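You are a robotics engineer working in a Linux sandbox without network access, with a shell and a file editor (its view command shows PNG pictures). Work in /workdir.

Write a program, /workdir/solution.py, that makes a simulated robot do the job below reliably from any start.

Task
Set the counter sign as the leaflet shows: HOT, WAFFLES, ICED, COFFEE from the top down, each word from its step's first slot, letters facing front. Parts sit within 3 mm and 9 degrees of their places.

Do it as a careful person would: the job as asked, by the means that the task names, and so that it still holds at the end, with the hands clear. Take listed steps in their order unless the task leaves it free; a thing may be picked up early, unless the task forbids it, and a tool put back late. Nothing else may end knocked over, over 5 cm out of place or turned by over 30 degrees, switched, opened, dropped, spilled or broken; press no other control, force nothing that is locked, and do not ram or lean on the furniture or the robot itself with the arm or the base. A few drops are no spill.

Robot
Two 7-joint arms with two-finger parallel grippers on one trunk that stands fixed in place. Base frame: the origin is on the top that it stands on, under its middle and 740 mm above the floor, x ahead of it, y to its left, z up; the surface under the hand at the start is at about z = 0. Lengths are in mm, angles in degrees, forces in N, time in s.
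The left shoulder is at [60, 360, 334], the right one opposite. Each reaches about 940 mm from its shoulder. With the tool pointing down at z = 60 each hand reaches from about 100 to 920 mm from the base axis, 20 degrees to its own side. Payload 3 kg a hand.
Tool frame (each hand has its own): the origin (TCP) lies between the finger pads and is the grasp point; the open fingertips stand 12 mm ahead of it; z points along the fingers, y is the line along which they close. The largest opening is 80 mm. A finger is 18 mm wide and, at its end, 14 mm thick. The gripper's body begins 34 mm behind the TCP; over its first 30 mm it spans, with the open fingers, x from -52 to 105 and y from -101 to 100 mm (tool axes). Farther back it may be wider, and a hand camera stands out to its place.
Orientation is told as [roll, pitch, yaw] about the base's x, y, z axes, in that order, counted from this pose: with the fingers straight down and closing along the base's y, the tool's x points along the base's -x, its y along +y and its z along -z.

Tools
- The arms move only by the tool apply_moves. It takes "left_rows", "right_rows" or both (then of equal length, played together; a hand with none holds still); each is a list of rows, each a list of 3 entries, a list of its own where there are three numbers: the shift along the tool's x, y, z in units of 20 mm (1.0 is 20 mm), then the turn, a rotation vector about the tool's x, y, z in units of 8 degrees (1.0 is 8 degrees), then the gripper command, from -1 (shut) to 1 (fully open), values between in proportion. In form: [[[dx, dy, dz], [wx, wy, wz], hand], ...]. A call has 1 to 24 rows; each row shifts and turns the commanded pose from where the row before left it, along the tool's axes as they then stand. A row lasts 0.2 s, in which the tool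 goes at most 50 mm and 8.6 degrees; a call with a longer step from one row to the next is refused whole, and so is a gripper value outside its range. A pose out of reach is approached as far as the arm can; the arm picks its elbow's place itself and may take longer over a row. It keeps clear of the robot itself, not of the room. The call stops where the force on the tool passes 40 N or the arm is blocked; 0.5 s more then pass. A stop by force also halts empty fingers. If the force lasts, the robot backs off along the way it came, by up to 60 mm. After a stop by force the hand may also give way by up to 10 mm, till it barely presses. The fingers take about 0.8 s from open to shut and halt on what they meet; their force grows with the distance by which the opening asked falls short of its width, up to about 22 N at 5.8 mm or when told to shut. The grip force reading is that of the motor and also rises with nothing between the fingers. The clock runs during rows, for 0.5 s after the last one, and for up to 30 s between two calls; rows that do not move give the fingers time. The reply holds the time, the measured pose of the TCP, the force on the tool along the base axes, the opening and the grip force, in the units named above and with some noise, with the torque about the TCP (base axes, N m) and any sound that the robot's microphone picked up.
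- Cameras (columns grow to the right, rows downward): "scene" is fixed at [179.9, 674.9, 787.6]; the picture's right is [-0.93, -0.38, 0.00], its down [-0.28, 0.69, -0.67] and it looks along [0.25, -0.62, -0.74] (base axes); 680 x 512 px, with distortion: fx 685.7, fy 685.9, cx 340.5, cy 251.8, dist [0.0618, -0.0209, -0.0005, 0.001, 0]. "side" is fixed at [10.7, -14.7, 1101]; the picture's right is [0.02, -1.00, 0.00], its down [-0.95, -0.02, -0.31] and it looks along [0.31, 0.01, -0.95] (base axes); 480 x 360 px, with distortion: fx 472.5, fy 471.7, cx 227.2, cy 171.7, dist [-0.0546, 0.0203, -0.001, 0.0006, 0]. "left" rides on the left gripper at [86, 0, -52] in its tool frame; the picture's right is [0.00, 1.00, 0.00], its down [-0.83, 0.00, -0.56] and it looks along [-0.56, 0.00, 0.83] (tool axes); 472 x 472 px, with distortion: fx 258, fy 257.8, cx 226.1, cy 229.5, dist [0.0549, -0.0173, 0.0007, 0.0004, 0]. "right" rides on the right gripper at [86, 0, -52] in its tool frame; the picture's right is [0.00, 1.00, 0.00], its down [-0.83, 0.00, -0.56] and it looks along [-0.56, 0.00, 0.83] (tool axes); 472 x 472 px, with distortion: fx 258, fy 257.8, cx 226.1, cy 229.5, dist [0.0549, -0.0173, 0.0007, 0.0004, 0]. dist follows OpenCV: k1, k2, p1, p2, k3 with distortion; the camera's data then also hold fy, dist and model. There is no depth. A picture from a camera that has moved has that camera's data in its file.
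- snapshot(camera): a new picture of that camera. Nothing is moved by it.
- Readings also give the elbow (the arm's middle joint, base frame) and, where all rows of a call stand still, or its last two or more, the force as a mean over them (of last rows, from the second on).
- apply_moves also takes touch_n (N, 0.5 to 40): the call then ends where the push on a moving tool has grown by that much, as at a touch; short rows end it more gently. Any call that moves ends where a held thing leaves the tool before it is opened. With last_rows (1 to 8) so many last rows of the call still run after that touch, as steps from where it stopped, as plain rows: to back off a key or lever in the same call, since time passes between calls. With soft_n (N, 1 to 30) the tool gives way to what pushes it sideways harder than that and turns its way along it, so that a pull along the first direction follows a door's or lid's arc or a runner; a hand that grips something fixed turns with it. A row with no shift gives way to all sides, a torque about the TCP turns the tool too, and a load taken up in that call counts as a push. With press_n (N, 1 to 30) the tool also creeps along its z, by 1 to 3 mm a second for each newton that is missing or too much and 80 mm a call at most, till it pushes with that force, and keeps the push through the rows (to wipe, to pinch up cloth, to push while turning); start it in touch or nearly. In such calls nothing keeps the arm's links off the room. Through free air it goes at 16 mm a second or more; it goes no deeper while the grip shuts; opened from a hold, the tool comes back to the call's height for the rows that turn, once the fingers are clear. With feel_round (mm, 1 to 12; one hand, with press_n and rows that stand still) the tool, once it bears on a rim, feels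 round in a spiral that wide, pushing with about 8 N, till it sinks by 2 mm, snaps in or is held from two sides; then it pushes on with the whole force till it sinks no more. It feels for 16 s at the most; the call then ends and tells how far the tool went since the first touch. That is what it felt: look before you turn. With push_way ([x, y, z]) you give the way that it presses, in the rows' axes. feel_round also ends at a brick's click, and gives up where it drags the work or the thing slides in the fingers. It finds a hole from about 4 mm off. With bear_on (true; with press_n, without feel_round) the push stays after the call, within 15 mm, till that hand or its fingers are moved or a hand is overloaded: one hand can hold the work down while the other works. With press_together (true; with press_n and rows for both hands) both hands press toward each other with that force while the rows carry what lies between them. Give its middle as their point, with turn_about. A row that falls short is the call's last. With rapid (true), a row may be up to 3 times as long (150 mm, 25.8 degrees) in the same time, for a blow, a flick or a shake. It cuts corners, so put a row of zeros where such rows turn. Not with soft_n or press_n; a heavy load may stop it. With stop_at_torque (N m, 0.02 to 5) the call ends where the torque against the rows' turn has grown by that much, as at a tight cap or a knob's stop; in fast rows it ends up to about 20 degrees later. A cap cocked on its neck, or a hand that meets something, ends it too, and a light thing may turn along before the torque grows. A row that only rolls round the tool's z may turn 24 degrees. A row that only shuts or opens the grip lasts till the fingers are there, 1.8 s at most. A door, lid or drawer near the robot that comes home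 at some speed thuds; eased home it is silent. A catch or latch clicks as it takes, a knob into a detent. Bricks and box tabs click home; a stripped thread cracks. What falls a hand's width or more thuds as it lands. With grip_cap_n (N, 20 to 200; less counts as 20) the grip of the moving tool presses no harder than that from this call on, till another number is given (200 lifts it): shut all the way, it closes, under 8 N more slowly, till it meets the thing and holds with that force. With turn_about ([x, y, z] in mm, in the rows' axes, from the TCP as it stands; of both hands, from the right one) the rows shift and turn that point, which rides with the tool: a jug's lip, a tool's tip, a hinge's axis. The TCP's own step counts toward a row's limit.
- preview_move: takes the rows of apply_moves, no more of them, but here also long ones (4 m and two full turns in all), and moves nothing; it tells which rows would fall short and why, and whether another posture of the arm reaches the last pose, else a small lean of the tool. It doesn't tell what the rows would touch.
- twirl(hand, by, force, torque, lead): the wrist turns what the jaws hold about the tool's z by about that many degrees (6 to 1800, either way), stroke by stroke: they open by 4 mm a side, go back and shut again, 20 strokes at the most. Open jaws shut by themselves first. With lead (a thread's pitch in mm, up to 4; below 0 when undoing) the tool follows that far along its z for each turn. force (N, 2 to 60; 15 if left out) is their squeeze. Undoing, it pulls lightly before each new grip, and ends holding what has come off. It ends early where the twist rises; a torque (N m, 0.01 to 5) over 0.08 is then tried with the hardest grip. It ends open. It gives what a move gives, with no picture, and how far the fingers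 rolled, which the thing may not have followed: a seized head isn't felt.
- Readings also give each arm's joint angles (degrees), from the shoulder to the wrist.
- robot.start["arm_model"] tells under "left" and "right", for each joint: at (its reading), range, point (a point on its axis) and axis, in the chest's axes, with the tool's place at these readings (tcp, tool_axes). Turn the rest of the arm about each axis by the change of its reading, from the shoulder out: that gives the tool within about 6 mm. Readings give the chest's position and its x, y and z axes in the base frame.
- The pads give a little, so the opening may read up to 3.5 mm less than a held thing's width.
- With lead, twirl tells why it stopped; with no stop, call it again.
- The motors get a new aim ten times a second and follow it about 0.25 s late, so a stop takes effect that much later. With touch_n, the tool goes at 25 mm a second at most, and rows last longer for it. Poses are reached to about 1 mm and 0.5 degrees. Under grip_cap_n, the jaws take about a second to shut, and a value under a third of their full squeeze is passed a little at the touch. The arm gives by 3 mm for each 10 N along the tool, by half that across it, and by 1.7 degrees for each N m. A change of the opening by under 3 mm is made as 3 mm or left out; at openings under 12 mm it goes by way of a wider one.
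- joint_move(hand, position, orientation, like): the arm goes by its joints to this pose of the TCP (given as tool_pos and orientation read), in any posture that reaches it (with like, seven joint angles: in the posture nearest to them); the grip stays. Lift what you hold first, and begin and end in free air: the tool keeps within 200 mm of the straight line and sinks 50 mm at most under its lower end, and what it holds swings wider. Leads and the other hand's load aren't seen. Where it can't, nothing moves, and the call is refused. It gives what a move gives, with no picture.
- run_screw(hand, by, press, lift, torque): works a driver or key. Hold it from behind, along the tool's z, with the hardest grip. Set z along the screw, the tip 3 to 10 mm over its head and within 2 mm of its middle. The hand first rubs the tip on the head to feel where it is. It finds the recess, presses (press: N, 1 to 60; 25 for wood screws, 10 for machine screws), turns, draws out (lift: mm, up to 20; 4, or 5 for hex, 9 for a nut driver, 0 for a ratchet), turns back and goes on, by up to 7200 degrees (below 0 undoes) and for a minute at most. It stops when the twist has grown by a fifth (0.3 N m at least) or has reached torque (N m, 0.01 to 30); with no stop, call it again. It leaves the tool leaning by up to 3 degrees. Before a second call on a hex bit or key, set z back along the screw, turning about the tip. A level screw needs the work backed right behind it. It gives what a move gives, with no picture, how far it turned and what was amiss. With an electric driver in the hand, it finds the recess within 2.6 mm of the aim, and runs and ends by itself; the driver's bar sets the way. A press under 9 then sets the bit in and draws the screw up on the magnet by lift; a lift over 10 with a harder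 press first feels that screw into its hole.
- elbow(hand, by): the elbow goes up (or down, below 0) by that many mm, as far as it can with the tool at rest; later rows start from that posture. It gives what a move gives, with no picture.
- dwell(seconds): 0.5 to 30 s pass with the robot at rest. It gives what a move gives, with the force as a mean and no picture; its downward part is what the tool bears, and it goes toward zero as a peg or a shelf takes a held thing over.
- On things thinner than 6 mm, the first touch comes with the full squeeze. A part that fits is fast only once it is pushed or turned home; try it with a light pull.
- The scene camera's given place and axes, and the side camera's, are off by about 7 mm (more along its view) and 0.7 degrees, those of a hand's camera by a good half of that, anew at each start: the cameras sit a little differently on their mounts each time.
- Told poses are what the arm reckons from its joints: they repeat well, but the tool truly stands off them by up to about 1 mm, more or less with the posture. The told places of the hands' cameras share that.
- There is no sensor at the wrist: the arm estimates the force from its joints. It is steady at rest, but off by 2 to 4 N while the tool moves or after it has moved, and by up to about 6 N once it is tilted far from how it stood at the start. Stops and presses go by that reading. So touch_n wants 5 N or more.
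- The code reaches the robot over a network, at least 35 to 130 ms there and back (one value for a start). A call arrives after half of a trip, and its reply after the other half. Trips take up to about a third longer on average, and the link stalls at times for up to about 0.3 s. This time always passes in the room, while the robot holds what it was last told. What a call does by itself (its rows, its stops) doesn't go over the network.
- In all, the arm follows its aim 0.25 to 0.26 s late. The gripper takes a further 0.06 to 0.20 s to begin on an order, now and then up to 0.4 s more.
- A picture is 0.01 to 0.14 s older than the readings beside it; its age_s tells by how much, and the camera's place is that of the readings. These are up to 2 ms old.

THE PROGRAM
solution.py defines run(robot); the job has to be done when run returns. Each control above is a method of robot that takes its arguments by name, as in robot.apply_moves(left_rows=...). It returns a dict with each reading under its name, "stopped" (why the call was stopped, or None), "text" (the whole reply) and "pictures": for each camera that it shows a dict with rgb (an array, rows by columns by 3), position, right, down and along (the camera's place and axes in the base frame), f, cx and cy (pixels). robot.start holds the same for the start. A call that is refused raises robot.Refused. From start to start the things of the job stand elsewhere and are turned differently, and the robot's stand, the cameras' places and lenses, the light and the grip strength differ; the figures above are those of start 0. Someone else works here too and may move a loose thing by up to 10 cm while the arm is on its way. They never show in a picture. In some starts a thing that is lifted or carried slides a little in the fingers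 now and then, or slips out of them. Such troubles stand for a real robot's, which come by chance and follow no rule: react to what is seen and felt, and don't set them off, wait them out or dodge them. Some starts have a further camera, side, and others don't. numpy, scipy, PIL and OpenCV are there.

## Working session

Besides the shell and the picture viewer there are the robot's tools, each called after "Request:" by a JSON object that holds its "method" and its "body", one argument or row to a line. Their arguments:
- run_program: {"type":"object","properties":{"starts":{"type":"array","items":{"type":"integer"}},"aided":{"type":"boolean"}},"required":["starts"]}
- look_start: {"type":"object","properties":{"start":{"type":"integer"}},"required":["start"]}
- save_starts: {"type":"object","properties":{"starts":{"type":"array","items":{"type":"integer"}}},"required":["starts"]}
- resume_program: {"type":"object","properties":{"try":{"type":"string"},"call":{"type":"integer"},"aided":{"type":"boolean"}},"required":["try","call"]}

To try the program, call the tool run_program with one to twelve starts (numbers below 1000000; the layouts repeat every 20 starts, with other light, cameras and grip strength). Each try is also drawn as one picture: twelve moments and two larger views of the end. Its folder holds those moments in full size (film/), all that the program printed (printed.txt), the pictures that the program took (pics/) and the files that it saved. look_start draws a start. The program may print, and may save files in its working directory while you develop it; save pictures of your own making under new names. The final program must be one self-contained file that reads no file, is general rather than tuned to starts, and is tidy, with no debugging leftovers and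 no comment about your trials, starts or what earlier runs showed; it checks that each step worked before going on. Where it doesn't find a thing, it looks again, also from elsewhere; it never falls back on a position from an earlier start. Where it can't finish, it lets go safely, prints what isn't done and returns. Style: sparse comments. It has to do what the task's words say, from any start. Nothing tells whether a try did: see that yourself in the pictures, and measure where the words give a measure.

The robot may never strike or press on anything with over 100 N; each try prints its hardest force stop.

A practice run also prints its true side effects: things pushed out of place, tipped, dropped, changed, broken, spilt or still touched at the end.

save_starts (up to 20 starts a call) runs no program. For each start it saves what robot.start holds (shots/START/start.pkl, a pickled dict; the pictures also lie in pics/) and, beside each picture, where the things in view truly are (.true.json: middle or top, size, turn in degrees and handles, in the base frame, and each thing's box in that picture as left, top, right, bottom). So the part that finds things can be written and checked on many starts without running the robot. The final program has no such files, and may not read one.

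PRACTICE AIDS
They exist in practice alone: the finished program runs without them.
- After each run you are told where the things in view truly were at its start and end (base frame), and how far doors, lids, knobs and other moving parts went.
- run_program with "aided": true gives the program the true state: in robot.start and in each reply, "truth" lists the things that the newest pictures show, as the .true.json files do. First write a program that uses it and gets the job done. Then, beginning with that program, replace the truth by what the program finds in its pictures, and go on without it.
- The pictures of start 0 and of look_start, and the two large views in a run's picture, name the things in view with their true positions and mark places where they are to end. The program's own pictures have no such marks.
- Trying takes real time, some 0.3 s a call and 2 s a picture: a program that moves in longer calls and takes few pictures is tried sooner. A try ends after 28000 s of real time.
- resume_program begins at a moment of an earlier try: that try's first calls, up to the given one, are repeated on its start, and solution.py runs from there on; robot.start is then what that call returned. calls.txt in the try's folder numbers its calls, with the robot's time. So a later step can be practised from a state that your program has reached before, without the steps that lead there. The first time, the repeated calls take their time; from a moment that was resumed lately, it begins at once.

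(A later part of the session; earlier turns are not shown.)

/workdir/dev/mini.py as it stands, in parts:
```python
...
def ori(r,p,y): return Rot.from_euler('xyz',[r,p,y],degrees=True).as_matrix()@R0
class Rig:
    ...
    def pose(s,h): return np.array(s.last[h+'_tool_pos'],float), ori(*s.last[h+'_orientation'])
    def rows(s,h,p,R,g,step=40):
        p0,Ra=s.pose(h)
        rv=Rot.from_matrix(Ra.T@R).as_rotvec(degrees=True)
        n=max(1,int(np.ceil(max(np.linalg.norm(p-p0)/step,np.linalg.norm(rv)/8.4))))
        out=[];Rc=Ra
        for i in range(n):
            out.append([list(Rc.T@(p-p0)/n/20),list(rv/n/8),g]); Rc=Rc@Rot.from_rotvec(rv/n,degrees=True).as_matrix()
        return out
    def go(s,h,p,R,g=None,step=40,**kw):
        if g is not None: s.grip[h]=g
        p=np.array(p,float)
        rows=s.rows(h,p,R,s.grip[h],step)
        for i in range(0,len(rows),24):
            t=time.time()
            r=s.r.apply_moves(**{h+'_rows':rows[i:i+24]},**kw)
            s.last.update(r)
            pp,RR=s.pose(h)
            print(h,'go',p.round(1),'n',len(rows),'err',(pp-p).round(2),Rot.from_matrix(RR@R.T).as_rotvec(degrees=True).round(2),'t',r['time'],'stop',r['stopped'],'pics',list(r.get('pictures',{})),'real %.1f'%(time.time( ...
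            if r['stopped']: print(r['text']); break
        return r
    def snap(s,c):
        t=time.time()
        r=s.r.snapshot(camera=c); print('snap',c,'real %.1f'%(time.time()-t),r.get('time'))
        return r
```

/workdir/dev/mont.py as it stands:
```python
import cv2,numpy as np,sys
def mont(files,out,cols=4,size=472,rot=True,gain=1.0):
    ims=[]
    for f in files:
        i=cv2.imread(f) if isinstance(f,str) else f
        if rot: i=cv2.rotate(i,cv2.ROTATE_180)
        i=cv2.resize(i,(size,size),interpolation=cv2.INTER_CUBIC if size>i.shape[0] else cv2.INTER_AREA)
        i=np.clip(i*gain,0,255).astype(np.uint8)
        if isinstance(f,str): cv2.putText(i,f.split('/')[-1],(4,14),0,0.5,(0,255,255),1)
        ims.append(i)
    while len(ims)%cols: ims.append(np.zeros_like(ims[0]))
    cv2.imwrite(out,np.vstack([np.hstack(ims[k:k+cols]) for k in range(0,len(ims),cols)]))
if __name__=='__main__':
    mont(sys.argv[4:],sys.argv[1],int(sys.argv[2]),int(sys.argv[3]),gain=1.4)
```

Request:
{"method": "run_program", "body": {
  "starts": [0],
  "aided": true
}}

```text
start 0: the program ran to its end; ended at 81 s after 79 calls; force stops 0; side effects: none; picture: runs/005_start0/film.png
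truly, at the start (base frame, mm): sign stand middle [312.0, -40.0, 64.0], turned -87.0 degrees; letter c tile middle [253.0, 190.0, 26.0], turned -94.0 degrees; letter o tile middle [268.0, -313.0, 26.0], turned -90.0 degrees; letter f tile middle [362.0, 333.0, 26.0], turned -94.0 degrees; letter f tile middle [260.0, 309.0, 26.0], turned -94.0 degrees; letter e tile middle [456.0, 237.0, 26.0], turned -94.0 degrees; letter e tile middle [368.0, -403.0, 26.0], turned -90.0 degrees; letter i tile middle [268.0, -373.0, 26.0], turned -90.0 degrees; letter c tile middle [368.0, -223.0, 26.0], turned -90.0 degrees; letter e tile middle [468.0, -313.0, 26.0], turned -90.0 degrees; letter d tile middle [452.0, 177.0, 26.0], turned -94.0 degrees; letter w tile middle [397.0, 227.0, 26.0], turned 19.0 degrees; letter a tile middle [268.0, -253.0, 26.0], turned -90.0 degrees; letter f tile middle [468.0, -253.0, 26.0], turned -90.0 degrees; letter f tile middle [468.0, -373.0, 26.0], turned -90.0 degrees; letter l tile middle [351.0, 153.0, 26.0], turned -94.0 degrees
truly, at the end (base frame, mm): sign stand middle [312.0, -40.0, 64.0], turned -87.0 degrees; letter c tile middle [253.0, 190.0, 26.0], turned -94.0 degrees; letter o tile middle [268.0, -313.0, 26.0], turned -90.0 degrees; letter f tile middle [362.0, 333.0, 26.0], turned -94.0 degrees; letter f tile middle [260.0, 309.0, 26.0], turned -94.0 degrees; letter e tile middle [456.0, 237.0, 26.0], turned -94.0 degrees; letter e tile middle [368.0, -403.0, 26.0], turned -90.0 degrees; letter i tile middle [268.0, -373.0, 26.0], turned -90.0 degrees; letter c tile middle [368.0, -223.0, 26.0], turned -90.0 degrees; letter e tile middle [468.0, -313.0, 26.0], turned -90.0 degrees; letter d tile middle [287.0, -10.0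, 72.0], turned -86.0 degrees; letter w tile middle [397.0, 227.0, 26.0], turned 19.0 degrees; letter a tile middle [268.0, -253.0, 26.0], turned -90.0 degrees; letter f tile middle [468.0, -253.0, 26.0], turned -90.0 degrees; letter f tile middle [468.0, -373.0, 26.0], turned -90.0 degrees; letter l tile middle [351.0, 153.0, 26.0], turned -94.0 degrees
```

```bash
cd /workdir; d=$(ls -d runs/*|tail -1); cat $d/out.txt | cut -c1-400; python3 dev/mont.py view/a.png 4 472 $(ls $d/pics/*_left.png | grep -v 000_ | sort | sed -n '1,8p;17,20p')
```

```text
around [-209.1  150.7   49.6] [-0.2, -0.1, -94.1] [0.7, -1.2, -0.2] 30.0 0.0 None 5.5
shut [-208.8  150.4   49.8] [0.3, 0.1, -94.1] [0.7, -0.3, -1.0] 13.9 22.1 None 6.9
lifted [-208.7  151.8  199.3] [-0.1, 0.2, -94.1] [0.2, -0.2, -1.5] 13.9 22.1 None 8.5
at 0 0 (3) [-30.9 -22.5 106.9] [0.0, 0.0, -87.2] [0.8, -0.7, 0.1] 13.9 22.2 None 18.4
    down [-31.  -23.3 104. ] [-0.2, 0.0, -87.2] [-2.9, -1.7, 3.6] 13.9 21.5 None 19.8
at 0.6 0 (3) [-30.1 -23.1 106.8] [0.0, 0.0, -87.1] [0.6, -1.1, -0.2] 13.9 22.2 None 25.8
    down [-29.9 -23.1 103.8] [-0.2, 0.0, -87.2] [-2.2, -1.3, 3.2] 13.9 21.7 None 27.2
at 1.2 0 (3) [-29.3 -23.6 107.3] [0.0, 0.0, -87.1] [0.8, -1.4, -0.4] 13.9 22.0 None 33.2
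    down [-29.5 -23.4 103.9] [0.0, 0.0, -87.2] [0.9, -0.2, 3.1] 13.9 22.1 None 34.7
at -0.6 0 (1) [-31.5 -22.9 107.2] [0.0, 0.0, -87.1] [-0.1, -1.1, 1.0] 13.9 21.8 None 36.9
    down [-31.1 -23.2 103.8] [-0.1, 0.0, -87.1] [-0.5, -0.7, 3.4] 13.9 21.7 None 38.3
at -1.2 0 (3) [-32.2 -23.7 106.5] [0.0, 0.0, -87.2] [-0.2, 0.2, -1.1] 13.9 22.0 None 44.2
    down [-31.4 -23.6 104.4] [0.0, -0.3, -87.1] [0.7, -2.1, 3.2] 13.9 21.5 None 45.6
at 0 0.6 (3) [-30.9 -22.6 106.4] [-0.1, 0.0, -87.1] [1.4, -1.5, -0.3] 13.9 21.9 None 51.6
    down [-30.9 -23.4 102.5] [-0.2, 0.0, -87.2] [-1.0, -2.8, -0.6] 13.9 22.2 None 53.0
at 0 1.2 (3) [-31.4 -22.  107.4] [0.0, 0.0, -87.1] [0.9, -0.7, -0.6] 13.9 21.6 None 58.9
    down [-31.5 -21.8 105.3] [0.0, 0.0, -87.1] [0.0, 0.6, 5.2] 13.9 22.3 None 60.4
at 0 -0.6 (3) [-30.2 -24.1 106.6] [0.0, 0.0, -87.1] [1.8, -0.7, -0.9] 13.9 22.4 None 66.3
    down [-30.6 -23.8 102.4] [0.0, 0.0, -87.2] [1.7, -0.6, -0.2] 13.9 22.1 None 67.7
at 0 -1.2 (1) [-31.  -24.3 106.2] [0.0, 0.0, -87.1] [1.0, -0.9, -1.2] 13.9 22.5 None 70.0
    down [-31.1 -24.2 102.1] [0.0, -0.1, -87.1] [1.6, -1.2, -0.6] 13.9 21.8 None 71.4
pre-feel [-29.9 -21.6 106.3] [0.0, 0.0, -87.1] [0.2, -1.0, -1.3] 13.9 22.3 None 73.2
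feel [-30.4 -23.7  95.7] [-0.5, 0.1, -86.0] [1.1, 0.0, 1.7] 13.9 22.1 stopped in row 3 (left hand): it sank and bears again, or is held from two sides; the commanded pose is now the measured one 78.2
w: [153.9, 262.0, 630.9]
right_tool_pos: [511.5, -355.1, 354.5]
right_orientation: [0.1, 0.0, -0.1]
right_ft_force: [-0.4, -0.4, -0.1]
right_mean force: [-0.43, -0.45, -0.09]
right_ft_torque: [0.07, -0.15, 0.0]
right_finger_gap: 79.9
right_grip_force: 0.1
right_joint angles: [0.3, -17.6, 0.2, 134.2, 0.1, 63.4, 0.5]
right_elbow: [43.0, -360.0, 660.1]
left joints allow a turn about the tool's z of: [220.0, -150.0]
the left tool went since the first touch: [-2.0, 0.7, -9.8]
chest position: [-0.0, -0.0, 334.0]
chest axes: [[1.0, 0.0, 0.0], [0.0, 1.0, 0.0], [0.0, 0.0, 1.0]]
stopped in row 3 (left hand): it sank and bears again, or is held from two sides; the commanded pose is now the measured one
open [-30.4 -23.7  95.8] [-0.4, 0.1, -86.1] [0.8, -0.7, 0.8] 17.8 0.1 None 79.5
up [-30.9 -23.8 135.8] [-0.4, 0.0, -86.0] [1.1, -0.4, -1.5] 18.0 0.0 None 80.7
```

View /workdir/view/a.png

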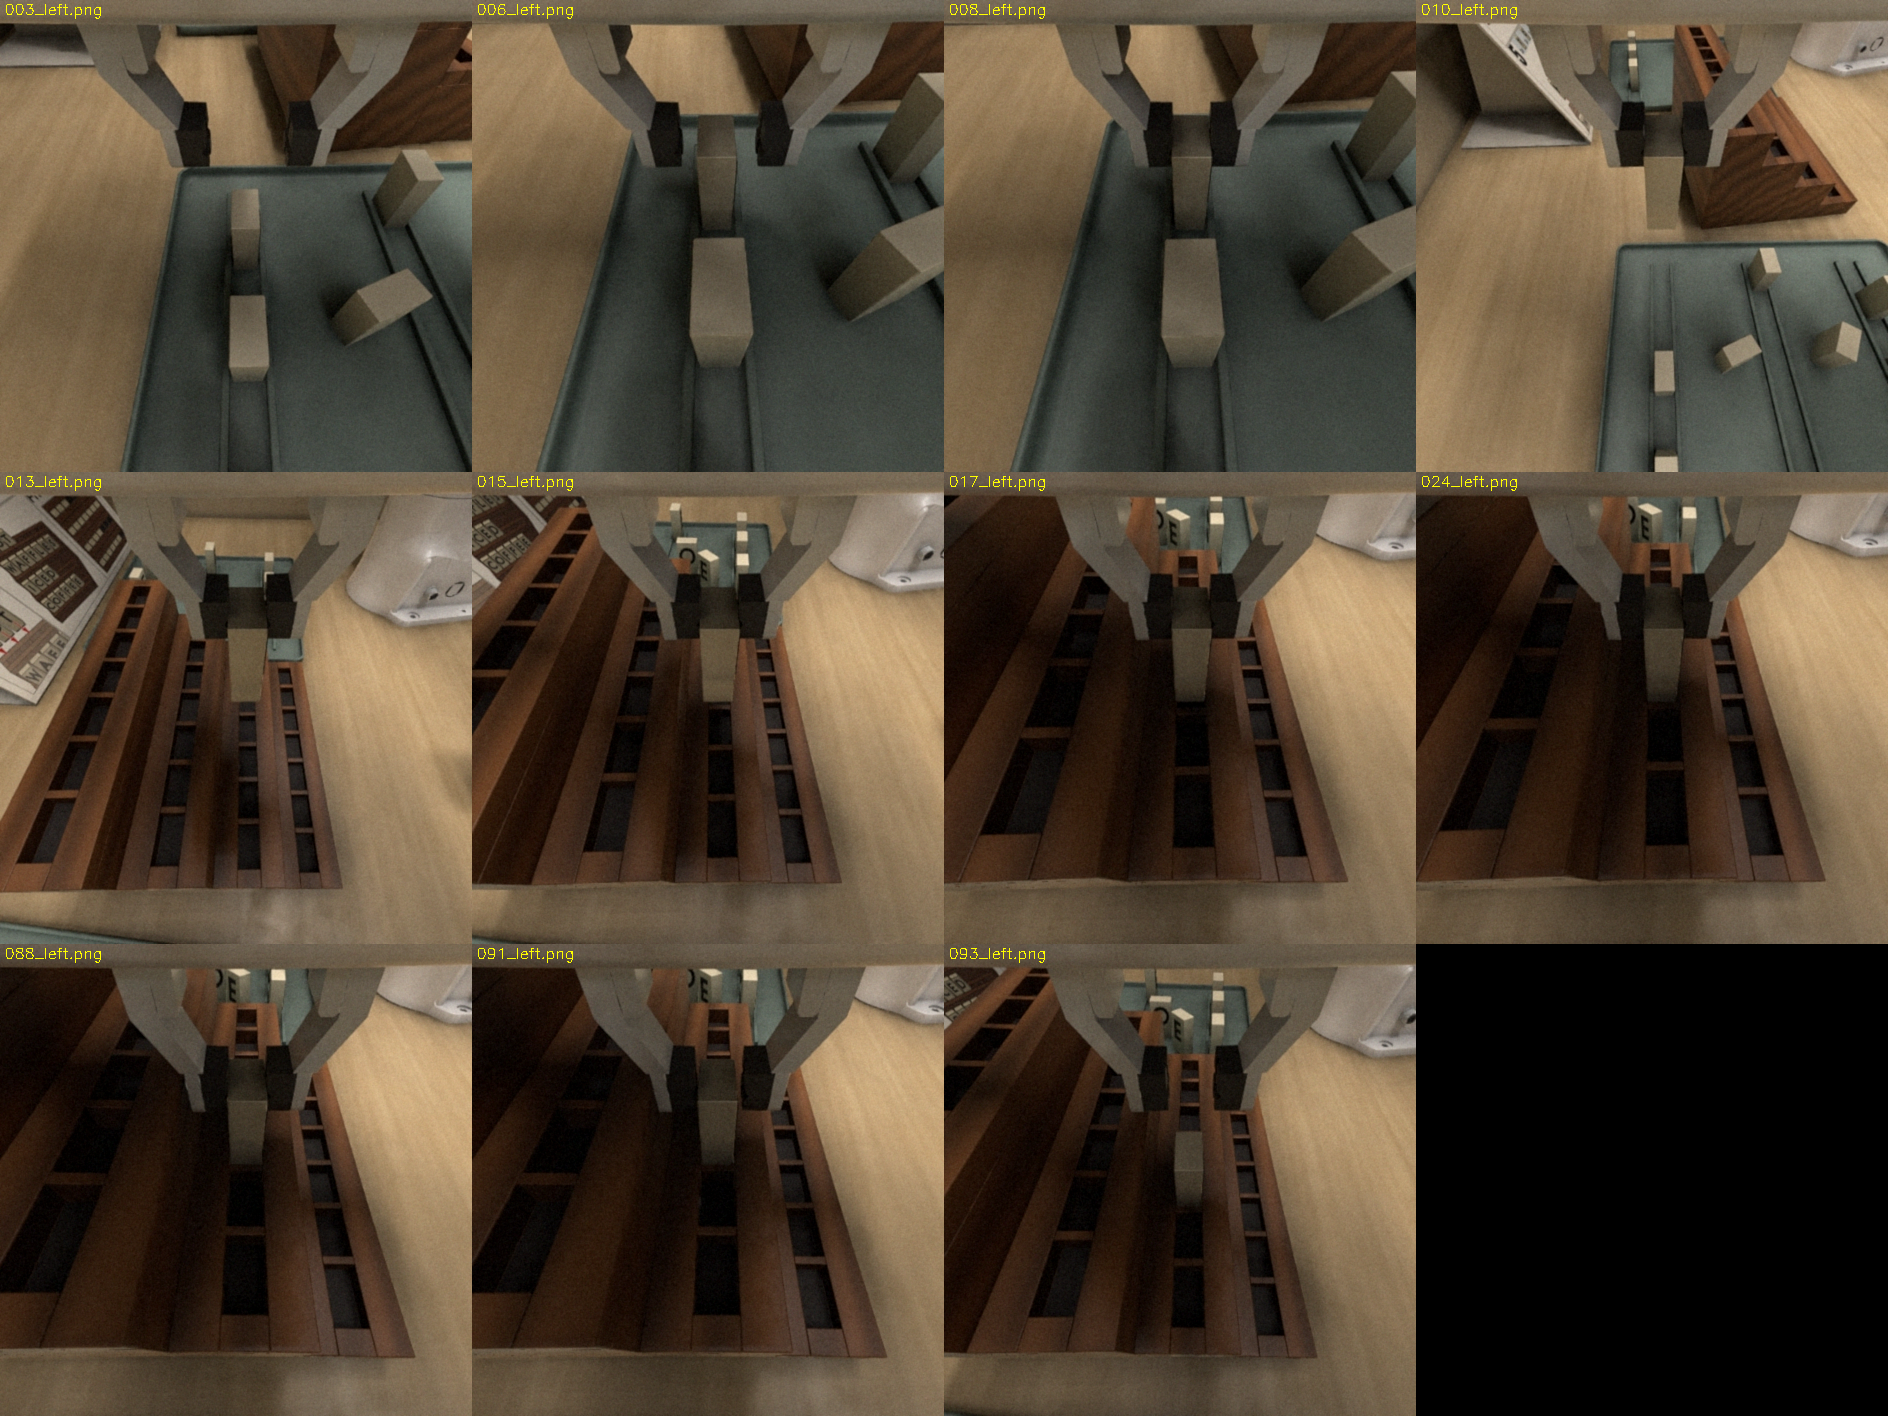

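```bash
cd /workdir; cat dev/mini.py | sed "s/            print(h,'go'/            if 0: print(h,'go'/; s/; print('snap'.*//" > solution.py; cat >> solution.py <<'E'
def run(robot):
    f=open('out.txt','w')
    g=Rig(robot)
    g.go('right',[450,-360,420],ori(0,0,0)); g.go('left',[450,360,420],ori(0,0,0))
    print(g.last['left_joint angles'],g.last['right_joint angles'],file=f)
    def prev(h,legs):
        p,R=g.pose(h); rows=[]; yaw=0
        for q,y in legs:
            q=np.array(q,float)
            rows.append([list(R.T@(q-p)/20),[0,0,-(y-yaw)/8],-0.4]); p=q; yaw=y; R=ori(0,0,y)
        return robot.preview_move(**{h+'_rows':rows})['text']
    full=[]
    for h in ('right','left'):
        for yaw in (90,-90,0,180,-180):
            print(h,yaw,file=f)
            for x in (185,210,235,260,285):
                s=''
                for y in (-180,-250,-310,-370,-430):
                    t0=time.time()
                    t=prev(h,[([400,-200,250],yaw),([x,y,130],yaw),([x,y,50],yaw)]) if h=='right' else prev(h,[([380,0,230],yaw),([x,y,150],yaw),([x,y,50],yaw)])
                    full.append((h,yaw,x,y,t))
                    c='.' if 'every row' in t else ('A' if 'another posture' in t else 'L' if 'lean' in t else 'X')
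                    why='' if c=='.' else t.split('(row ')[1][0]+('b' if 'body' in t else 'j' if 'joint' in t else '?')
                    s+='%-5s'%(c+why)
                print('  ',x,s,'%.1f'%(time.time()-t0),file=f)
    pickle.dump(full,open('log.pkl','wb')); f.close()
E
```

```text
(no output)
```

Request:
{"method": "run_program", "body": {
  "starts": [0]
}}

```text
start 0: the program ran to its end; ended at 39 s after 252 calls; force stops 0; side effects: none; picture: runs/006_start0/film.png
truly, at the start (base frame, mm): sign stand middle [312.0, -40.0, 64.0], turned -87.0 degrees; letter c tile middle [253.0, 190.0, 26.0], turned -94.0 degrees; letter o tile middle [268.0, -313.0, 26.0], turned -90.0 degrees; letter f tile middle [362.0, 333.0, 26.0], turned -94.0 degrees; letter f tile middle [260.0, 309.0, 26.0], turned -94.0 degrees; letter e tile middle [456.0, 237.0, 26.0], turned -94.0 degrees; letter e tile middle [368.0, -403.0, 26.0], turned -90.0 degrees; letter i tile middle [268.0, -373.0, 26.0], turned -90.0 degrees; letter c tile middle [368.0, -223.0, 26.0], turned -90.0 degrees; letter e tile middle [468.0, -313.0, 26.0], turned -90.0 degrees; letter d tile middle [452.0, 177.0, 26.0], turned -94.0 degrees; letter w tile middle [397.0, 227.0, 26.0], turned 19.0 degrees; letter a tile middle [268.0, -253.0, 26.0], turned -90.0 degrees; letter f tile middle [468.0, -253.0, 26.0], turned -90.0 degrees; letter f tile middle [468.0, -373.0, 26.0], turned -90.0 degrees; letter l tile middle [351.0, 153.0, 26.0], turned -94.0 degrees
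truly, at the end (base frame, mm): sign stand middle [312.0, -40.0, 64.0], turned -87.0 degrees; letter c tile middle [253.0, 190.0, 26.0], turned -94.0 degrees; letter o tile middle [268.0, -313.0, 26.0], turned -90.0 degrees; letter f tile middle [362.0, 333.0, 26.0], turned -94.0 degrees; letter f tile middle [260.0, 309.0, 26.0], turned -94.0 degrees; letter e tile middle [456.0, 237.0, 26.0], turned -94.0 degrees; letter e tile middle [368.0, -403.0, 26.0], turned -90.0 degrees; letter i tile middle [268.0, -373.0, 26.0], turned -90.0 degrees; letter c tile middle [368.0, -223.0, 26.0], turned -90.0 degrees; letter e tile middle [468.0, -313.0, 26.0], turned -90.0 degrees; letter d tile middle [452.0, 177.0, 26.0], turned -94.0 degrees; letter w tile middle [397.0, 227.0, 26.0], turned 19.0 degrees; letter a tile middle [268.0, -253.0, 26.0], turned -90.0 degrees; letter f tile middle [468.0, -253.0, 26.0], turned -90.0 degrees; letter f tile middle [468.0, -373.0, 26.0], turned -90.0 degrees; letter l tile middle [351.0, 153.0, 26.0], turned -94.0 degrees
```

```bash
cd /workdir; d=$(ls -d runs/*|tail -1); cat $d/out.txt | cut -c1-400; python3 -c "
import pickle,re,collections
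L=pickle.load(open('$d/log.pkl','rb'))
c=collections.Counter(re.sub(r'[-0-9.]+','#',t[4]) for t in L)
for k,v in c.most_common(30): print(v,k)
"; tail -2 $d/calls.txt
```

```text
[5.5, -30.5, -4.5, 135.7, -2.4, 74.8, 2.3] [0.1, -30.7, -0.2, 135.9, 0.0, 74.8, 0.0]
right 90
   185 A2j  X2j  X2j  X2b  X2b   0.3
   210 A2j  A2j  X2j  X2b  X2b   0.3
   235 A2j  A2j  X2b  X2b  X2b   0.3
   260 .    A2j  A2b  X2b  A2b   0.3
   285 .    A2j  A2b  A2b  A2b   0.3
right -90
   185 A2j  X2j  X2j  X2b  X2b   0.3
   210 A2j  X2j  X2j  X2b  X2b   0.3
   235 A2j  A2j  X2j  X2b  X2b   0.3
   260 .    A2j  A2b  X2b  A2b   0.3
   285 .    A2j  A2j  A2b  A2b   0.3
right 0
   185 A2j  X2j  X2j  X2b  X2b   0.2
   210 A2j  A2j  X2j  X2b  X2b   0.2
   235 A2j  A2j  X2j  X2b  X2b   0.2
   260 .    A2j  X2b  X2b  A2b   0.2
   285 .    A2j  A2j  A2b  A2b   0.3
right 180
   185 A2j  A2j  X2b  X2b  X2b   0.4
   210 A2j  A2j  A2j  X2b  A2b   0.4
   235 A2j  A2j  A2b  A2b  A2b   0.4
   260 .    A2b  A2j  A2b  A2b   0.6
   285 .    A2j  A2b  A2b  A2b   0.4
right -180
   185 A1b  A1b  X1b  X1b  X1b   0.4
   210 A1b  A1b  A1b  X1b  A1b   0.4
   235 A1b  A1b  A1b  A1b  A1b   0.4
   260 A1b  A1b  A1b  A1b  A1b   0.4
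   285 A1b  A1b  A1b  A1b  A1b   0.4
left 90
   185 A2b  X2b  X2b  X2b  X2b   0.4
   210 A2b  X2b  X2b  X2b  X2b   0.4
   235 A2b  A2b  X2b  X2b  X2b   0.4
   260 A2b  A2b  A2b  X2b  X2b   0.4
   285 A2b  A2b  A2b  A2b  X2b   0.4
left -90
   185 .    X3b  X2?  X2?  X2?   0.7
   210 .    .    X2?  X2?  X2?   0.4
   235 .    .    X3b  X2?  X2?   0.5
   260 .    .    .    X3b  X2?   0.4
   285 .    .    .    .    X2?   0.4
left 0
   185 .    X3b  X2?  X2?  X2?   0.4
   210 .    .    X2?  X2?  X2?   0.4
   235 .    .    X3b  X2?  X2?   0.4
   260 .    .    X3b  X3b  X2?   0.4
   285 .    .    .    .    X2?   0.4
left 180
   185 A1b  X1b  X1b  X1b  X1b   0.3
   210 A1b  A1b  A1b  X1b  X1b   0.4
   235 A1b  A1b  A1b  A1b  X1b   0.3
   260 A1b  A1b  A1b  A1b  X1b   0.3
   285 A1b  A1b  A1b  A1b  X1b   0.3
left -180
   185 .    X3b  X2?  X2?  X2?   0.5
   210 .    .    A2?  X2?  X2?   0.5
   235 .    .    .    A2?  X2?   0.5
   260 .    .    .    .    X2?   0.5
   285 .    .    .    .    X2?   0.5
45 every row is in reach
23 right hand would fall short: row #, # (row #: joint #, # at its end (# is at the shoulder); short by # mm and # degrees; another posture of the arm reaches the last pose)
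22 right hand would fall short: row #, # (row #: the arm would meet the robot's body; short by # mm and # degrees; another posture of the arm reaches the last pose)
21 right hand would fall short: row #, #, # (row #: the arm would meet the robot's body; short by # mm and # degrees; another posture of the arm reaches the last pose)
21 left hand would fall short: row #, # (row #: the arm would meet the other arm; short by # mm and # degrees; no clear posture reaches the last pose from here)
19 right hand would fall short: row #, # (row #: the arm would meet the robot's body; short by # mm and # degrees; no clear posture reaches the last pose from here; it does with the tool turned by [#, #, #] degrees about the base axes)
16 left hand would fall short: row #, #, # (row #: the arm would meet the robot's body; short by # mm and # degrees; another posture of the arm reaches the last pose)
11 left hand would fall short: row #, # (row #: the arm would meet the robot's body; short by # mm and # degrees; another posture of the arm reaches the last pose)
8 right hand would fall short: row #, # (row #: the arm would meet the robot's body; short by # mm and # degrees; no clear posture reaches the last pose from here)
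8 left hand would fall short: row #, # (row #: the arm would meet the robot's body; short by # mm and # degrees; no clear posture reaches the last pose from here)
8 left hand would fall short: row # (row #: the arm would meet the robot's body; short by # mm and # degrees; no clear posture reaches the last pose from here; it does with the tool turned by [#, #, #] degrees about the base axes)
7 right hand would fall short: row #, # (row #: joint # at its end (# is at the shoulder); short by # mm and # degrees; another posture of the arm reaches the last pose)
6 left hand would fall short: row #, # (row #: the arm would meet the robot's body; short by # mm and # degrees; no clear posture reaches the last pose from here; it does with the tool turned by [#, #, #] degrees about the base axes)
6 left hand would fall short: row #, #, # (row #: the arm would meet the robot's body; short by # mm and # degrees; no clear posture reaches the last pose from here; it does with the tool turned by [#, #, #] degrees about the base axes)
4 right hand would fall short: row #, # (row #: joint #, # at its end (# is at the shoulder); short by # mm and # degrees; no clear posture reaches the last pose from here; it does with the tool turned by [#, #, #] degrees about the base axes)
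4 right hand would fall short: row #, #, # (row #: the arm would meet the robot's body; short by # mm and # degrees; no clear posture reaches the last pose from here; it does with the tool turned by [#, #, #] degrees about the base axes)
4 left hand would fall short: row #, # (row #: the arm would meet the other arm; short by # mm and # degrees; no clear posture reaches the last pose from here; it does with the tool turned by [#, #, #] degrees about the base axes)
3 right hand would fall short: row #, # (row #: joint # at its end (# is at the shoulder); short by # mm and # degrees; no clear posture reaches the last pose from here)
3 right hand would fall short: row #, # (row #: joint #, # at its end (# is at the shoulder); short by # mm and # degrees; no clear posture reaches the last pose from here)
3 left hand would fall short: row #, # (row #: the arm is stretched; short by # mm and # degrees; no clear posture reaches the last pose from here; it does with the tool turned by [#, #, #] degrees about the base axes)
3 left hand would fall short: row #, #, # (row #: the arm would meet the robot's body; short by # mm and # degrees; no clear posture reaches the last pose from here)
2 right hand would fall short: row #, # (row #: joint # at its end (# is at the shoulder); short by # mm and # degrees; no clear posture reaches the last pose from here; it does with the tool turned by [#, #, #] degrees about the base axes)
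2 left hand would fall short: row # (row #: the arm would meet the other arm; short by # mm and # degrees; another posture of the arm reaches the last pose)
1 right hand would fall short: row #, # (row #: joint #, #, # at its end (# is at the shoulder); short by # mm and # degrees; another posture of the arm reaches the last pose)
251 38.9 s preview_move
252 39.1 s preview_move
```

```bash
cd /workdir; mkdir -p src; cat > src/10_base.py <<'E'
"""Sets the counter sign: stands the letter tiles in the slots of the stepped stand.

Lengths are in mm and angles in degrees. A pose is a 4 x 4 matrix in the base frame. The axes of
the stand and of a tile are x in reading direction, y to the back and z up.
"""
import itertools
from collections import Counter

import cv2
import numpy as np
from scipy import ndimage
from scipy.optimize import least_squares
from scipy.spatial.transform import Rotation

WORDS = ("COFFEE", "ICED", "WAFFLES", "HOT")  # the leaflet's order, from the lowest step up
HANDS = ("left", "right")
UP = np.array([0.0, 0.0, 1.0])

TILE_HALF = np.array([13.0, 7.0, 22.0])
TRAY_FLOOR = 4.0
STAND_HALF_LENGTH = 116.5
STEP_DEPTH = 46.0
STEP_TOPS = (26.0, 60.0, 94.0, 128.0)
SLOTS_PER_STEP = 7
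SLOT_PITCH = 31.0
SLOT_HALF = (13.6, 7.6)
SLOT_DEPTH = 10.0

FINGERTIP = 12.4  # ahead of the TCP
GRIP_DEPTH = 10.0  # of the fingertips under a tile's top; deeper, the hand would hit the steps


# ---------------------------------------------------------------- geometry

def unit(v):
    return v / np.maximum(np.linalg.norm(v, axis=-1, keepdims=True), 1e-9)


def pose(place=(0, 0, 0), turn=(0, 0, 0)):
    """The pose at a place, turned by a rotation vector or matrix."""
    result = np.eye(4)
    turn = np.asarray(turn, float)
    result[:3, :3] = turn if turn.ndim == 2 else cv2.Rodrigues(np.radians(turn))[0]
    result[:3, 3] = place
    return result


def level_pose(place, yaw):
    return pose(place, (0, 0, yaw))


def tool_pose(place, yaw=0.0, pitch=0.0, roll=0.0):
    turn = Rotation.from_euler("xyz", [roll, pitch, yaw], degrees=True).as_matrix()
    return pose(place, turn @ np.diag([-1.0, 1.0, -1.0]))


def inverse(frame):
    return pose(-frame[:3, :3].T @ frame[:3, 3], frame[:3, :3].T)


def shifted(frame, by):
    result = frame.copy()
    result[:3, 3] += by
    return result


def nudged(frame, step):
    """The pose shifted by step[:3] and turned about its own origin by step[3:], in base axes."""
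    return pose(frame[:3, 3] + step[:3], pose(turn=step[3:6])[:3, :3] @ frame[:3, :3])


def carry(frame, points):
    return np.asarray(points, float) @ frame[:3, :3].T + frame[:3, 3]


def turn_between(a, b):
    return Rotation.from_matrix(b[:3, :3] @ a[:3, :3].T).as_rotvec(degrees=True)


def distance(a, b):
    return float(np.linalg.norm(a[:3, 3] - b[:3, 3]))


def yaw_of(frame):
    return float(np.degrees(np.arctan2(frame[1, 0], frame[0, 0])))


def wrap(angle):
    return (angle + 180.0) % 360.0 - 180.0


def lattice(*axes):
    return np.stack(np.meshgrid(*axes, indexing="ij"), -1).reshape(-1, len(axes)).astype(float)


class Boxes:
    """A set of solid boxes, each given as (pose, half sizes)."""

    def __init__(self, boxes):
        self.boxes = list(boxes)
        self.turns = np.array([b[0][:3, :3] for b in self.boxes]).reshape(-1, 3, 3)
        self.places = np.array([b[0][:3, 3] for b in self.boxes]).reshape(-1, 3)
        self.halves = np.array([b[1] for b in self.boxes], float).reshape(-1, 1, 3)

    def local(self, points):
        return (points.reshape(1, -1, 3) - self.places[:, None]) @ self.turns

    def clearance(self, points):
        """Signed distance of each point from the nearest box."""
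        if not self.boxes:
            return np.full(points.shape[:-1], np.inf)
        over = np.abs(self.local(points)) - self.halves
        gap = np.linalg.norm(np.maximum(over, 0), axis=2) + np.minimum(over.max(axis=2), 0)
        return gap.min(axis=0).reshape(points.shape[:-1])

    def hide(self, points, eye, spare=1.0):
        """Which points have a box between them and the eye."""
        if not self.boxes:
            return np.zeros(points.shape[:-1], bool)
        start = self.local(eye)
        ray = self.local(points) - start
        ray[np.abs(ray) < 1e-9] = 1e-9
        a, b = (-self.halves - start) / ray, (self.halves - start) / ray
        enter, leave = np.minimum(a, b).max(axis=2), np.maximum(a, b).min(axis=2)
        end = 1 - spare / np.linalg.norm(ray, axis=2)
        hit = (enter < np.minimum(leave, end)) & (leave > 0)
        return hit.any(axis=0).reshape(points.shape[:-1])


def slot_middle(step, slot):
    return np.array([(slot - (SLOTS_PER_STEP - 1) / 2) * SLOT_PITCH,
                     (step - 1.5) * STEP_DEPTH, STEP_TOPS[step]])


def seat_pose(stand, step, slot):
    """The pose of a tile that sits in this slot."""
    return stand @ pose(slot_middle(step, slot) + UP * (TILE_HALF[2] - SLOT_DEPTH))


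def stand_boxes(stand, shrink=0.0):
    return [(stand @ pose((0, (step - 1.5) * STEP_DEPTH, top / 2)),
             np.array([STAND_HALF_LENGTH, STEP_DEPTH / 2, top / 2]) - shrink)
            for step, top in enumerate(STEP_TOPS)]

E
cat > src/40_arm.py <<'E'

# ---------------------------------------------------------------- arms

class Reach:
    """Kinematics of one arm with its elbow upright over the line from shoulder to wrist."""

    def __init__(self, start, hand):
        model = start["arm_model"][hand]
        points, axes = np.array(model["point"]), np.array(model["axis"])
        tool_z = np.array(model["tool_axes"])[2]
        self.shoulder = points[1] + np.array(start["chest position"])
        self.side = np.sign(self.shoulder[1])
        self.upper = np.linalg.norm(points[3] - points[1])
        self.fore = np.linalg.norm(points[4] - points[3])
        self.bend = np.arccos(abs(unit(points[4] - points[3]) @ axes[4]))
        to_wrist = points[4] - np.array(model["tcp"])
        self.length = -to_wrist @ tool_z
        self.offset = np.linalg.norm(to_wrist + self.length * tool_z)
        self.ranges = np.array(model["range"])

    def solve(self, tools):
        """For each tool pose: wrist point, elbow point, its span and the last three joints."""
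        x, y, z, tcp = (tools[:, None, :3, i] for i in range(4))
        roll = np.radians(np.arange(-180.0, 181.0, 6.0))[None]
        _, _, _, twist, _, skew = self._posture(x, y, z, tcp, roll)
        crossing = (skew[:, :-1] * skew[:, 1:] <= 0)
        cost = np.where(crossing, np.abs(twist[:, :-1]), np.inf)
        best, rows = cost.argmin(axis=1), np.arange(len(tools))
        a, b = skew[rows, best], skew[rows, best + 1]
        roll = roll[0, best] + np.radians(6.0) * np.clip(a / np.where(a == b, 1, a - b), 0, 1)
        wrist, elbow, span, twist, flex, _ = (
            v[:, 0] for v in self._posture(x, y, z, tcp, roll[:, None]))
        span = np.where(np.isfinite(cost[rows, best]), span, 0.0)
        low, high = self.ranges[6]
        middle = (low + high) / 2
        last = middle + wrap(-self.side * np.degrees(roll) - middle)
        return wrist, elbow, span, np.stack([twist, flex, last], axis=1)

    def _posture(self, x, y, z, tcp, roll):
        out = -np.cos(roll)[..., None] * x + np.sin(roll)[..., None] * y
        wrist = tcp - self.length * z - self.offset * out
        line = wrist - self.shoulder
        span = np.linalg.norm(line, axis=-1)
        along = unit(line)
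        normal = unit(np.cross(UP, along))
        rise = np.cross(along, normal)
        cos = (span ** 2 + self.fore ** 2 - self.upper ** 2) / (2 * span * self.fore)
        dip = np.arccos(np.clip(cos, -1, 1))[..., None]
        elbow = wrist - self.fore * (np.cos(dip) * along - np.sin(dip) * rise)
        forearm = np.cos(dip + self.bend) * along - np.sin(dip + self.bend) * rise
        hinge = np.cross(out, z)
        twist = np.degrees(np.arccos(np.clip(-(hinge * normal).sum(-1) * -1, -1, 1)))
        flex = np.degrees(np.arctan2((forearm * out).sum(-1), (forearm * z).sum(-1)))
        return wrist, elbow, span, twist, flex, (forearm * hinge).sum(-1)

E
cat > /tmp/t.py <<'E'
import pickle,sys
exec(open('src/10_base.py').read()); exec(open('src/40_arm.py').read())
np.set_printoptions(suppress=True,linewidth=200,precision=1)
for s in range(4):
    st=pickle.load(open(f'shots/{s}/start.pkl','rb'))
    for h in HANDS:
        k=Reach(st,h)
        r,p,y=st[h+'_orientation']
        print(h,[v[0] for v in k.solve(tool_pose(st[h+'_tool_pos'],y,p,r)[None])],st[h+'_joint angles'],st[h+'_elbow'])
print(k.upper,k.fore,np.degrees(k.bend),k.length,k.offset)
st=pickle.load(open(f'shots/0/start.pkl','rb'))
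for h,r,_,_ in pickle.load(open('runs/002_start0/log.pkl','rb')):
    k=Reach(st,h); ro,p,y=r[h+'_orientation']
    print(h,r[h+'_tool_pos'],y,p,[v[0] for v in k.solve(tool_pose(r[h+'_tool_pos'],y,p,ro)[None])][1:],r[h+'_joint angles'],r[h+'_elbow'])
E
python3 /tmp/t.py
```

```text
left [array([508.8, 200.7, 530.9]), array([154.5, 326.4, 644.8]), np.float64(515.3483621613284), array([ 0. , 61. , 19.5])] [13.6, 3.3, 6.1, 115.7, -0.4, 61.0, 19.9] [154.9, 328.0, 644.9]
right [array([ 423.5, -356.3,  561.4]), array([  43.4, -360.2,  660.2]), np.float64(428.8300688830343), array([ 0.1, 63.3,  0.6])] [0.3, -17.6, 0.2, 134.2, 0.1, 63.4, 0.5] [43.0, -360.0, 660.1]
left [array([485.7, 382.4, 512.5]), array([120.3, 363.1, 655.1]), np.float64(462.0579527191864), array([ 0. , 56.5, -3. ])] [-3.5, -4.0, 0.5, 127.3, 0.0, 56.6, -3.1] [120.0, 363.1, 654.9]
right [array([ 486.3, -142.3,  489.9]), array([ 163. , -307.5,  639.6]), np.float64(503.34763699562257), array([ 0. , 55.5, 27.1])] [22.4, 6.1, 4.8, 118.4, -0.6, 55.5, 27.5] [164.0, -309.9, 639.1]
left [array([583.7, 150.3, 573. ]), array([220.8, 295.6, 611. ]), np.float64(612.7095948473998), array([ 0. , 72.3, 21.8])] [15.2, 17.5, 7.7, 90.3, -2.4, 72.3, 23.3] [224.1, 304.1, 611.0]
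right [array([ 365.9, -330. ,  521.3]), array([  -1.6, -365.9,  654.9]), np.float64(359.97299104755206), array([ 0. , 58.1,  5.7])] [1.8, -25.6, 3.6, 147.6, 1.8, 58.1, 4.2] [-2.8, -356.8, 655.0]
left [array([462. , 176.9, 489.5]), array([135.5, 325.5, 649.6]), np.float64(468.3701837167213), array([ 0. , 53.8, 24.5])] [18.2, 0.1, 6.3, 126.1, 0.0, 53.8, 24.6] [136.0, 326.0, 649.9]
right [array([ 517.8, -324.4,  487.6]), array([ 159. , -352.4,  644.9]), np.float64(484.3513979227166), array([ 0. , 54.2,  4.4])] [3.8, 3.1, 0.6, 122.7, -0.1, 54.2, 4.4] [159.0, -352.1, 644.8]
326.65377695658134 392.7361200602766 12.133093914854584 206.99796 87.96805336127643
right [398.8, -313.3, 300.1] -0.1 -0.1 [array([ -55. , -375.9,  639.3]), np.float64(306.98404271361636), array([ 0. , 58.1,  8. ])] [3.6, -35.5, 4.2, 157.3, 2.8, 58.1, 5.6] [-56.9, -361.0, 639.0]
right [303.8, -313.6, 203.6] 0.0 -0.1 [array([-117.4, -394. ,  606.2]), np.float64(177.2371438623083), array([ 0.2, 47.9, 10.9])] [-42.2, -86.7, 67.2, 173.9, 67.0, 89.0, -36.5] [-121.0, -93.0, 384.0]
right [307.4, -313.1, 203.9] -0.1 1.0 [array([-107.5, -391.5,  612.6]), np.float64(184.80978627366747), array([ 0.3, 48.2, 10.6])] [-44.0, -85.4, 67.3, 172.6, 66.3, 89.1, -37.1] [-111.9, -88.0, 391.0]
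right [359.6, -312.9, 149.2] 90.2 -0.1 [array([  25.3, -365.4,  658.7]), np.float64(216.3893743916531), array([  0.2,  27.5, -81.5])] [-51.9, -56.3, 77.5, 167.1, 69.9, 60.0, -127.5] [-33.0, -110.9, 523.9]
right [399.4, -399.8, 300.5] -0.2 -0.1 [array([ -55.9, -346.6,  639.1]), np.float64(306.8925105491774), array([ 0.2, 58.1, -6.3])] [-74.9, -70.7, 57.8, 152.3, 53.1, 86.4, -51.5] [53.0, -67.9, 480.1]
left [399.1, 239.8, 299.8] 0.1 -0.1 [array([-30.1, 392. , 646.3]), np.float64(321.69386421557516), array([ 0. , 56.9, 19.7])] [14.2, -31.8, 5.2, 154.6, 3.3, 57.0, 16.9] [-35.8, 376.0, 646.0]
left [300.6, 240.2, 200.3] 0.0 -0.1 [array([-69.8, 424.8, 626.6]), np.float64(194.91166615126573), array([ 0.2, 43.9, 26.7])] [-13.2, -55.6, 52.0, 173.6, 48.7, 59.5, -7.4] [-151.0, 244.2, 555.0]
left [299.4, 239.4, 120.0] 0.0 0.1 [array([ 34. , 373.1, 659.3]), np.float64(180.40315845455376), array([ 0.4, 20.1, 26.4])] [-28.2, -49.1, 79.2, 173.2, 73.7, 50.8, -19.6] [-102.8, 180.8, 553.0]
left [300.0, 240.5, 250.2] 0.0 -0.1 [array([-105.7,  442.3,  603.1]), np.float64(217.52281602946377), array([ 0.2, 55.8, 26.3])] [-20.8, -69.4, 50.9, 169.2, 48.6, 76.4, -12.2] [-177.2, 202.1, 494.1]
left [300.3, -40.5, 249.4] 0.1 0.1 [array([ 81.9, 323.5, 657.8]), np.float64(399.22470401957304), array([ 0. , 47.3, 59.2])] [90.1, -8.3, -31.0, 140.0, -5.8, 47.6, 63.4] [102.0, 336.1, 657.1]
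left [279.5, -40.2, 179.8] 0.0 0.0 [array([ 97.5, 291.7, 651.2]), np.float64(371.9094306031177), array([ 0.1, 35.4, 61.2])] [90.4, -1.0, -29.3, 145.3, -0.8, 35.4, 61.8] [100.0, 293.0, 651.0]
left [379.7, -40.4, 219.7] -0.2 24.9 [array([161.1, 256.8, 626.9]), np.float64(499.29361327902444), array([19. , 68.1, 35.3])] [81.5, 14.7, -37.8, 118.7, 27.3, 71.1, 29.2] [131.1, 226.0, 623.0]
left [320.1, 19.6, 220.0] -90.1 0.2 [array([ 74.7, 340.7, 659.7]), np.float64(353.2799849233697), array([  0.3,  41.6, -37.2])] [85.8, -12.4, -33.8, 148.6, -10.5, 42.3, -29.7] [106.1, 364.0, 656.9]
left [319.9, 80.8, 179.9] -89.9 0.1 [array([ 68. , 351.4, 660.4]), np.float64(298.4883645400675), array([  0.1,  33.8, -42.7])] [80.2, -15.1, -35.8, 158.4, -15.5, 35.0, -31.7] [104.9, 386.0, 657.1]
left [320.2, 1.2, 218.8] 87.4 0.3 [array([ 82.8, 328.7, 658.3]), np.float64(366.97811106522636), array([   0.8,   41.6, -219.2])] [-17.0, -23.2, 71.8, 144.7, 31.3, 47.5, 118.4] [-14.0, 255.0, 635.1]
```

```bash
cd /workdir; sed -i 's/np.clip(-(hinge \* normal).sum(-1) \* -1, -1, 1)/np.clip((hinge * normal).sum(-1), -1, 1)/' src/40_arm.py
cat dev/mini.py | sed "s/            print(h,'go'/            if 0: print(h,'go'/; s/; print('snap'.*//" > solution.py; cat >> solution.py <<'E'
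def run(robot):
    g=Rig(robot); log=[]
    def view(h,tag,x,y,z,yaw,pitch,snap=True):
        s=1 if h=='left' else -1
        g.go(h,[x,y*s,z],ori(0,pitch,yaw*s),1,step=45)
        if snap:
            q=g.snap(h); log.append((h,tag,{k:v for k,v in g.last.items() if k not in('pictures','arm_model')},q.get('truth'),dict(q['pictures'][h])))
    for h in ('left','right'):
        view(h,'a',430,270,300,0,25)
        view(h,'b',420,330,230,-30,5)
        view(h,'c',400,270,230,-90,15)
        view(h,'p',430,340,400,-45,0,False)
    for h in ('left','right'):
        view(h,'d',400,20,290,-20,25)
        view(h,'e',350,40,250,-90,15)
        view(h,'f',330,20,260,-170,15)
        view(h,'x',330,0,260,-45,0,False)
        view(h,'g',230,-190,200,-45,0)
        view(h,'x',380,0,280,-45,0,False)
        view(h,'p',430,340,400,-45,0,False)
    pickle.dump(log,open('log.pkl','wb'))
E
```

```text
(no output)
```

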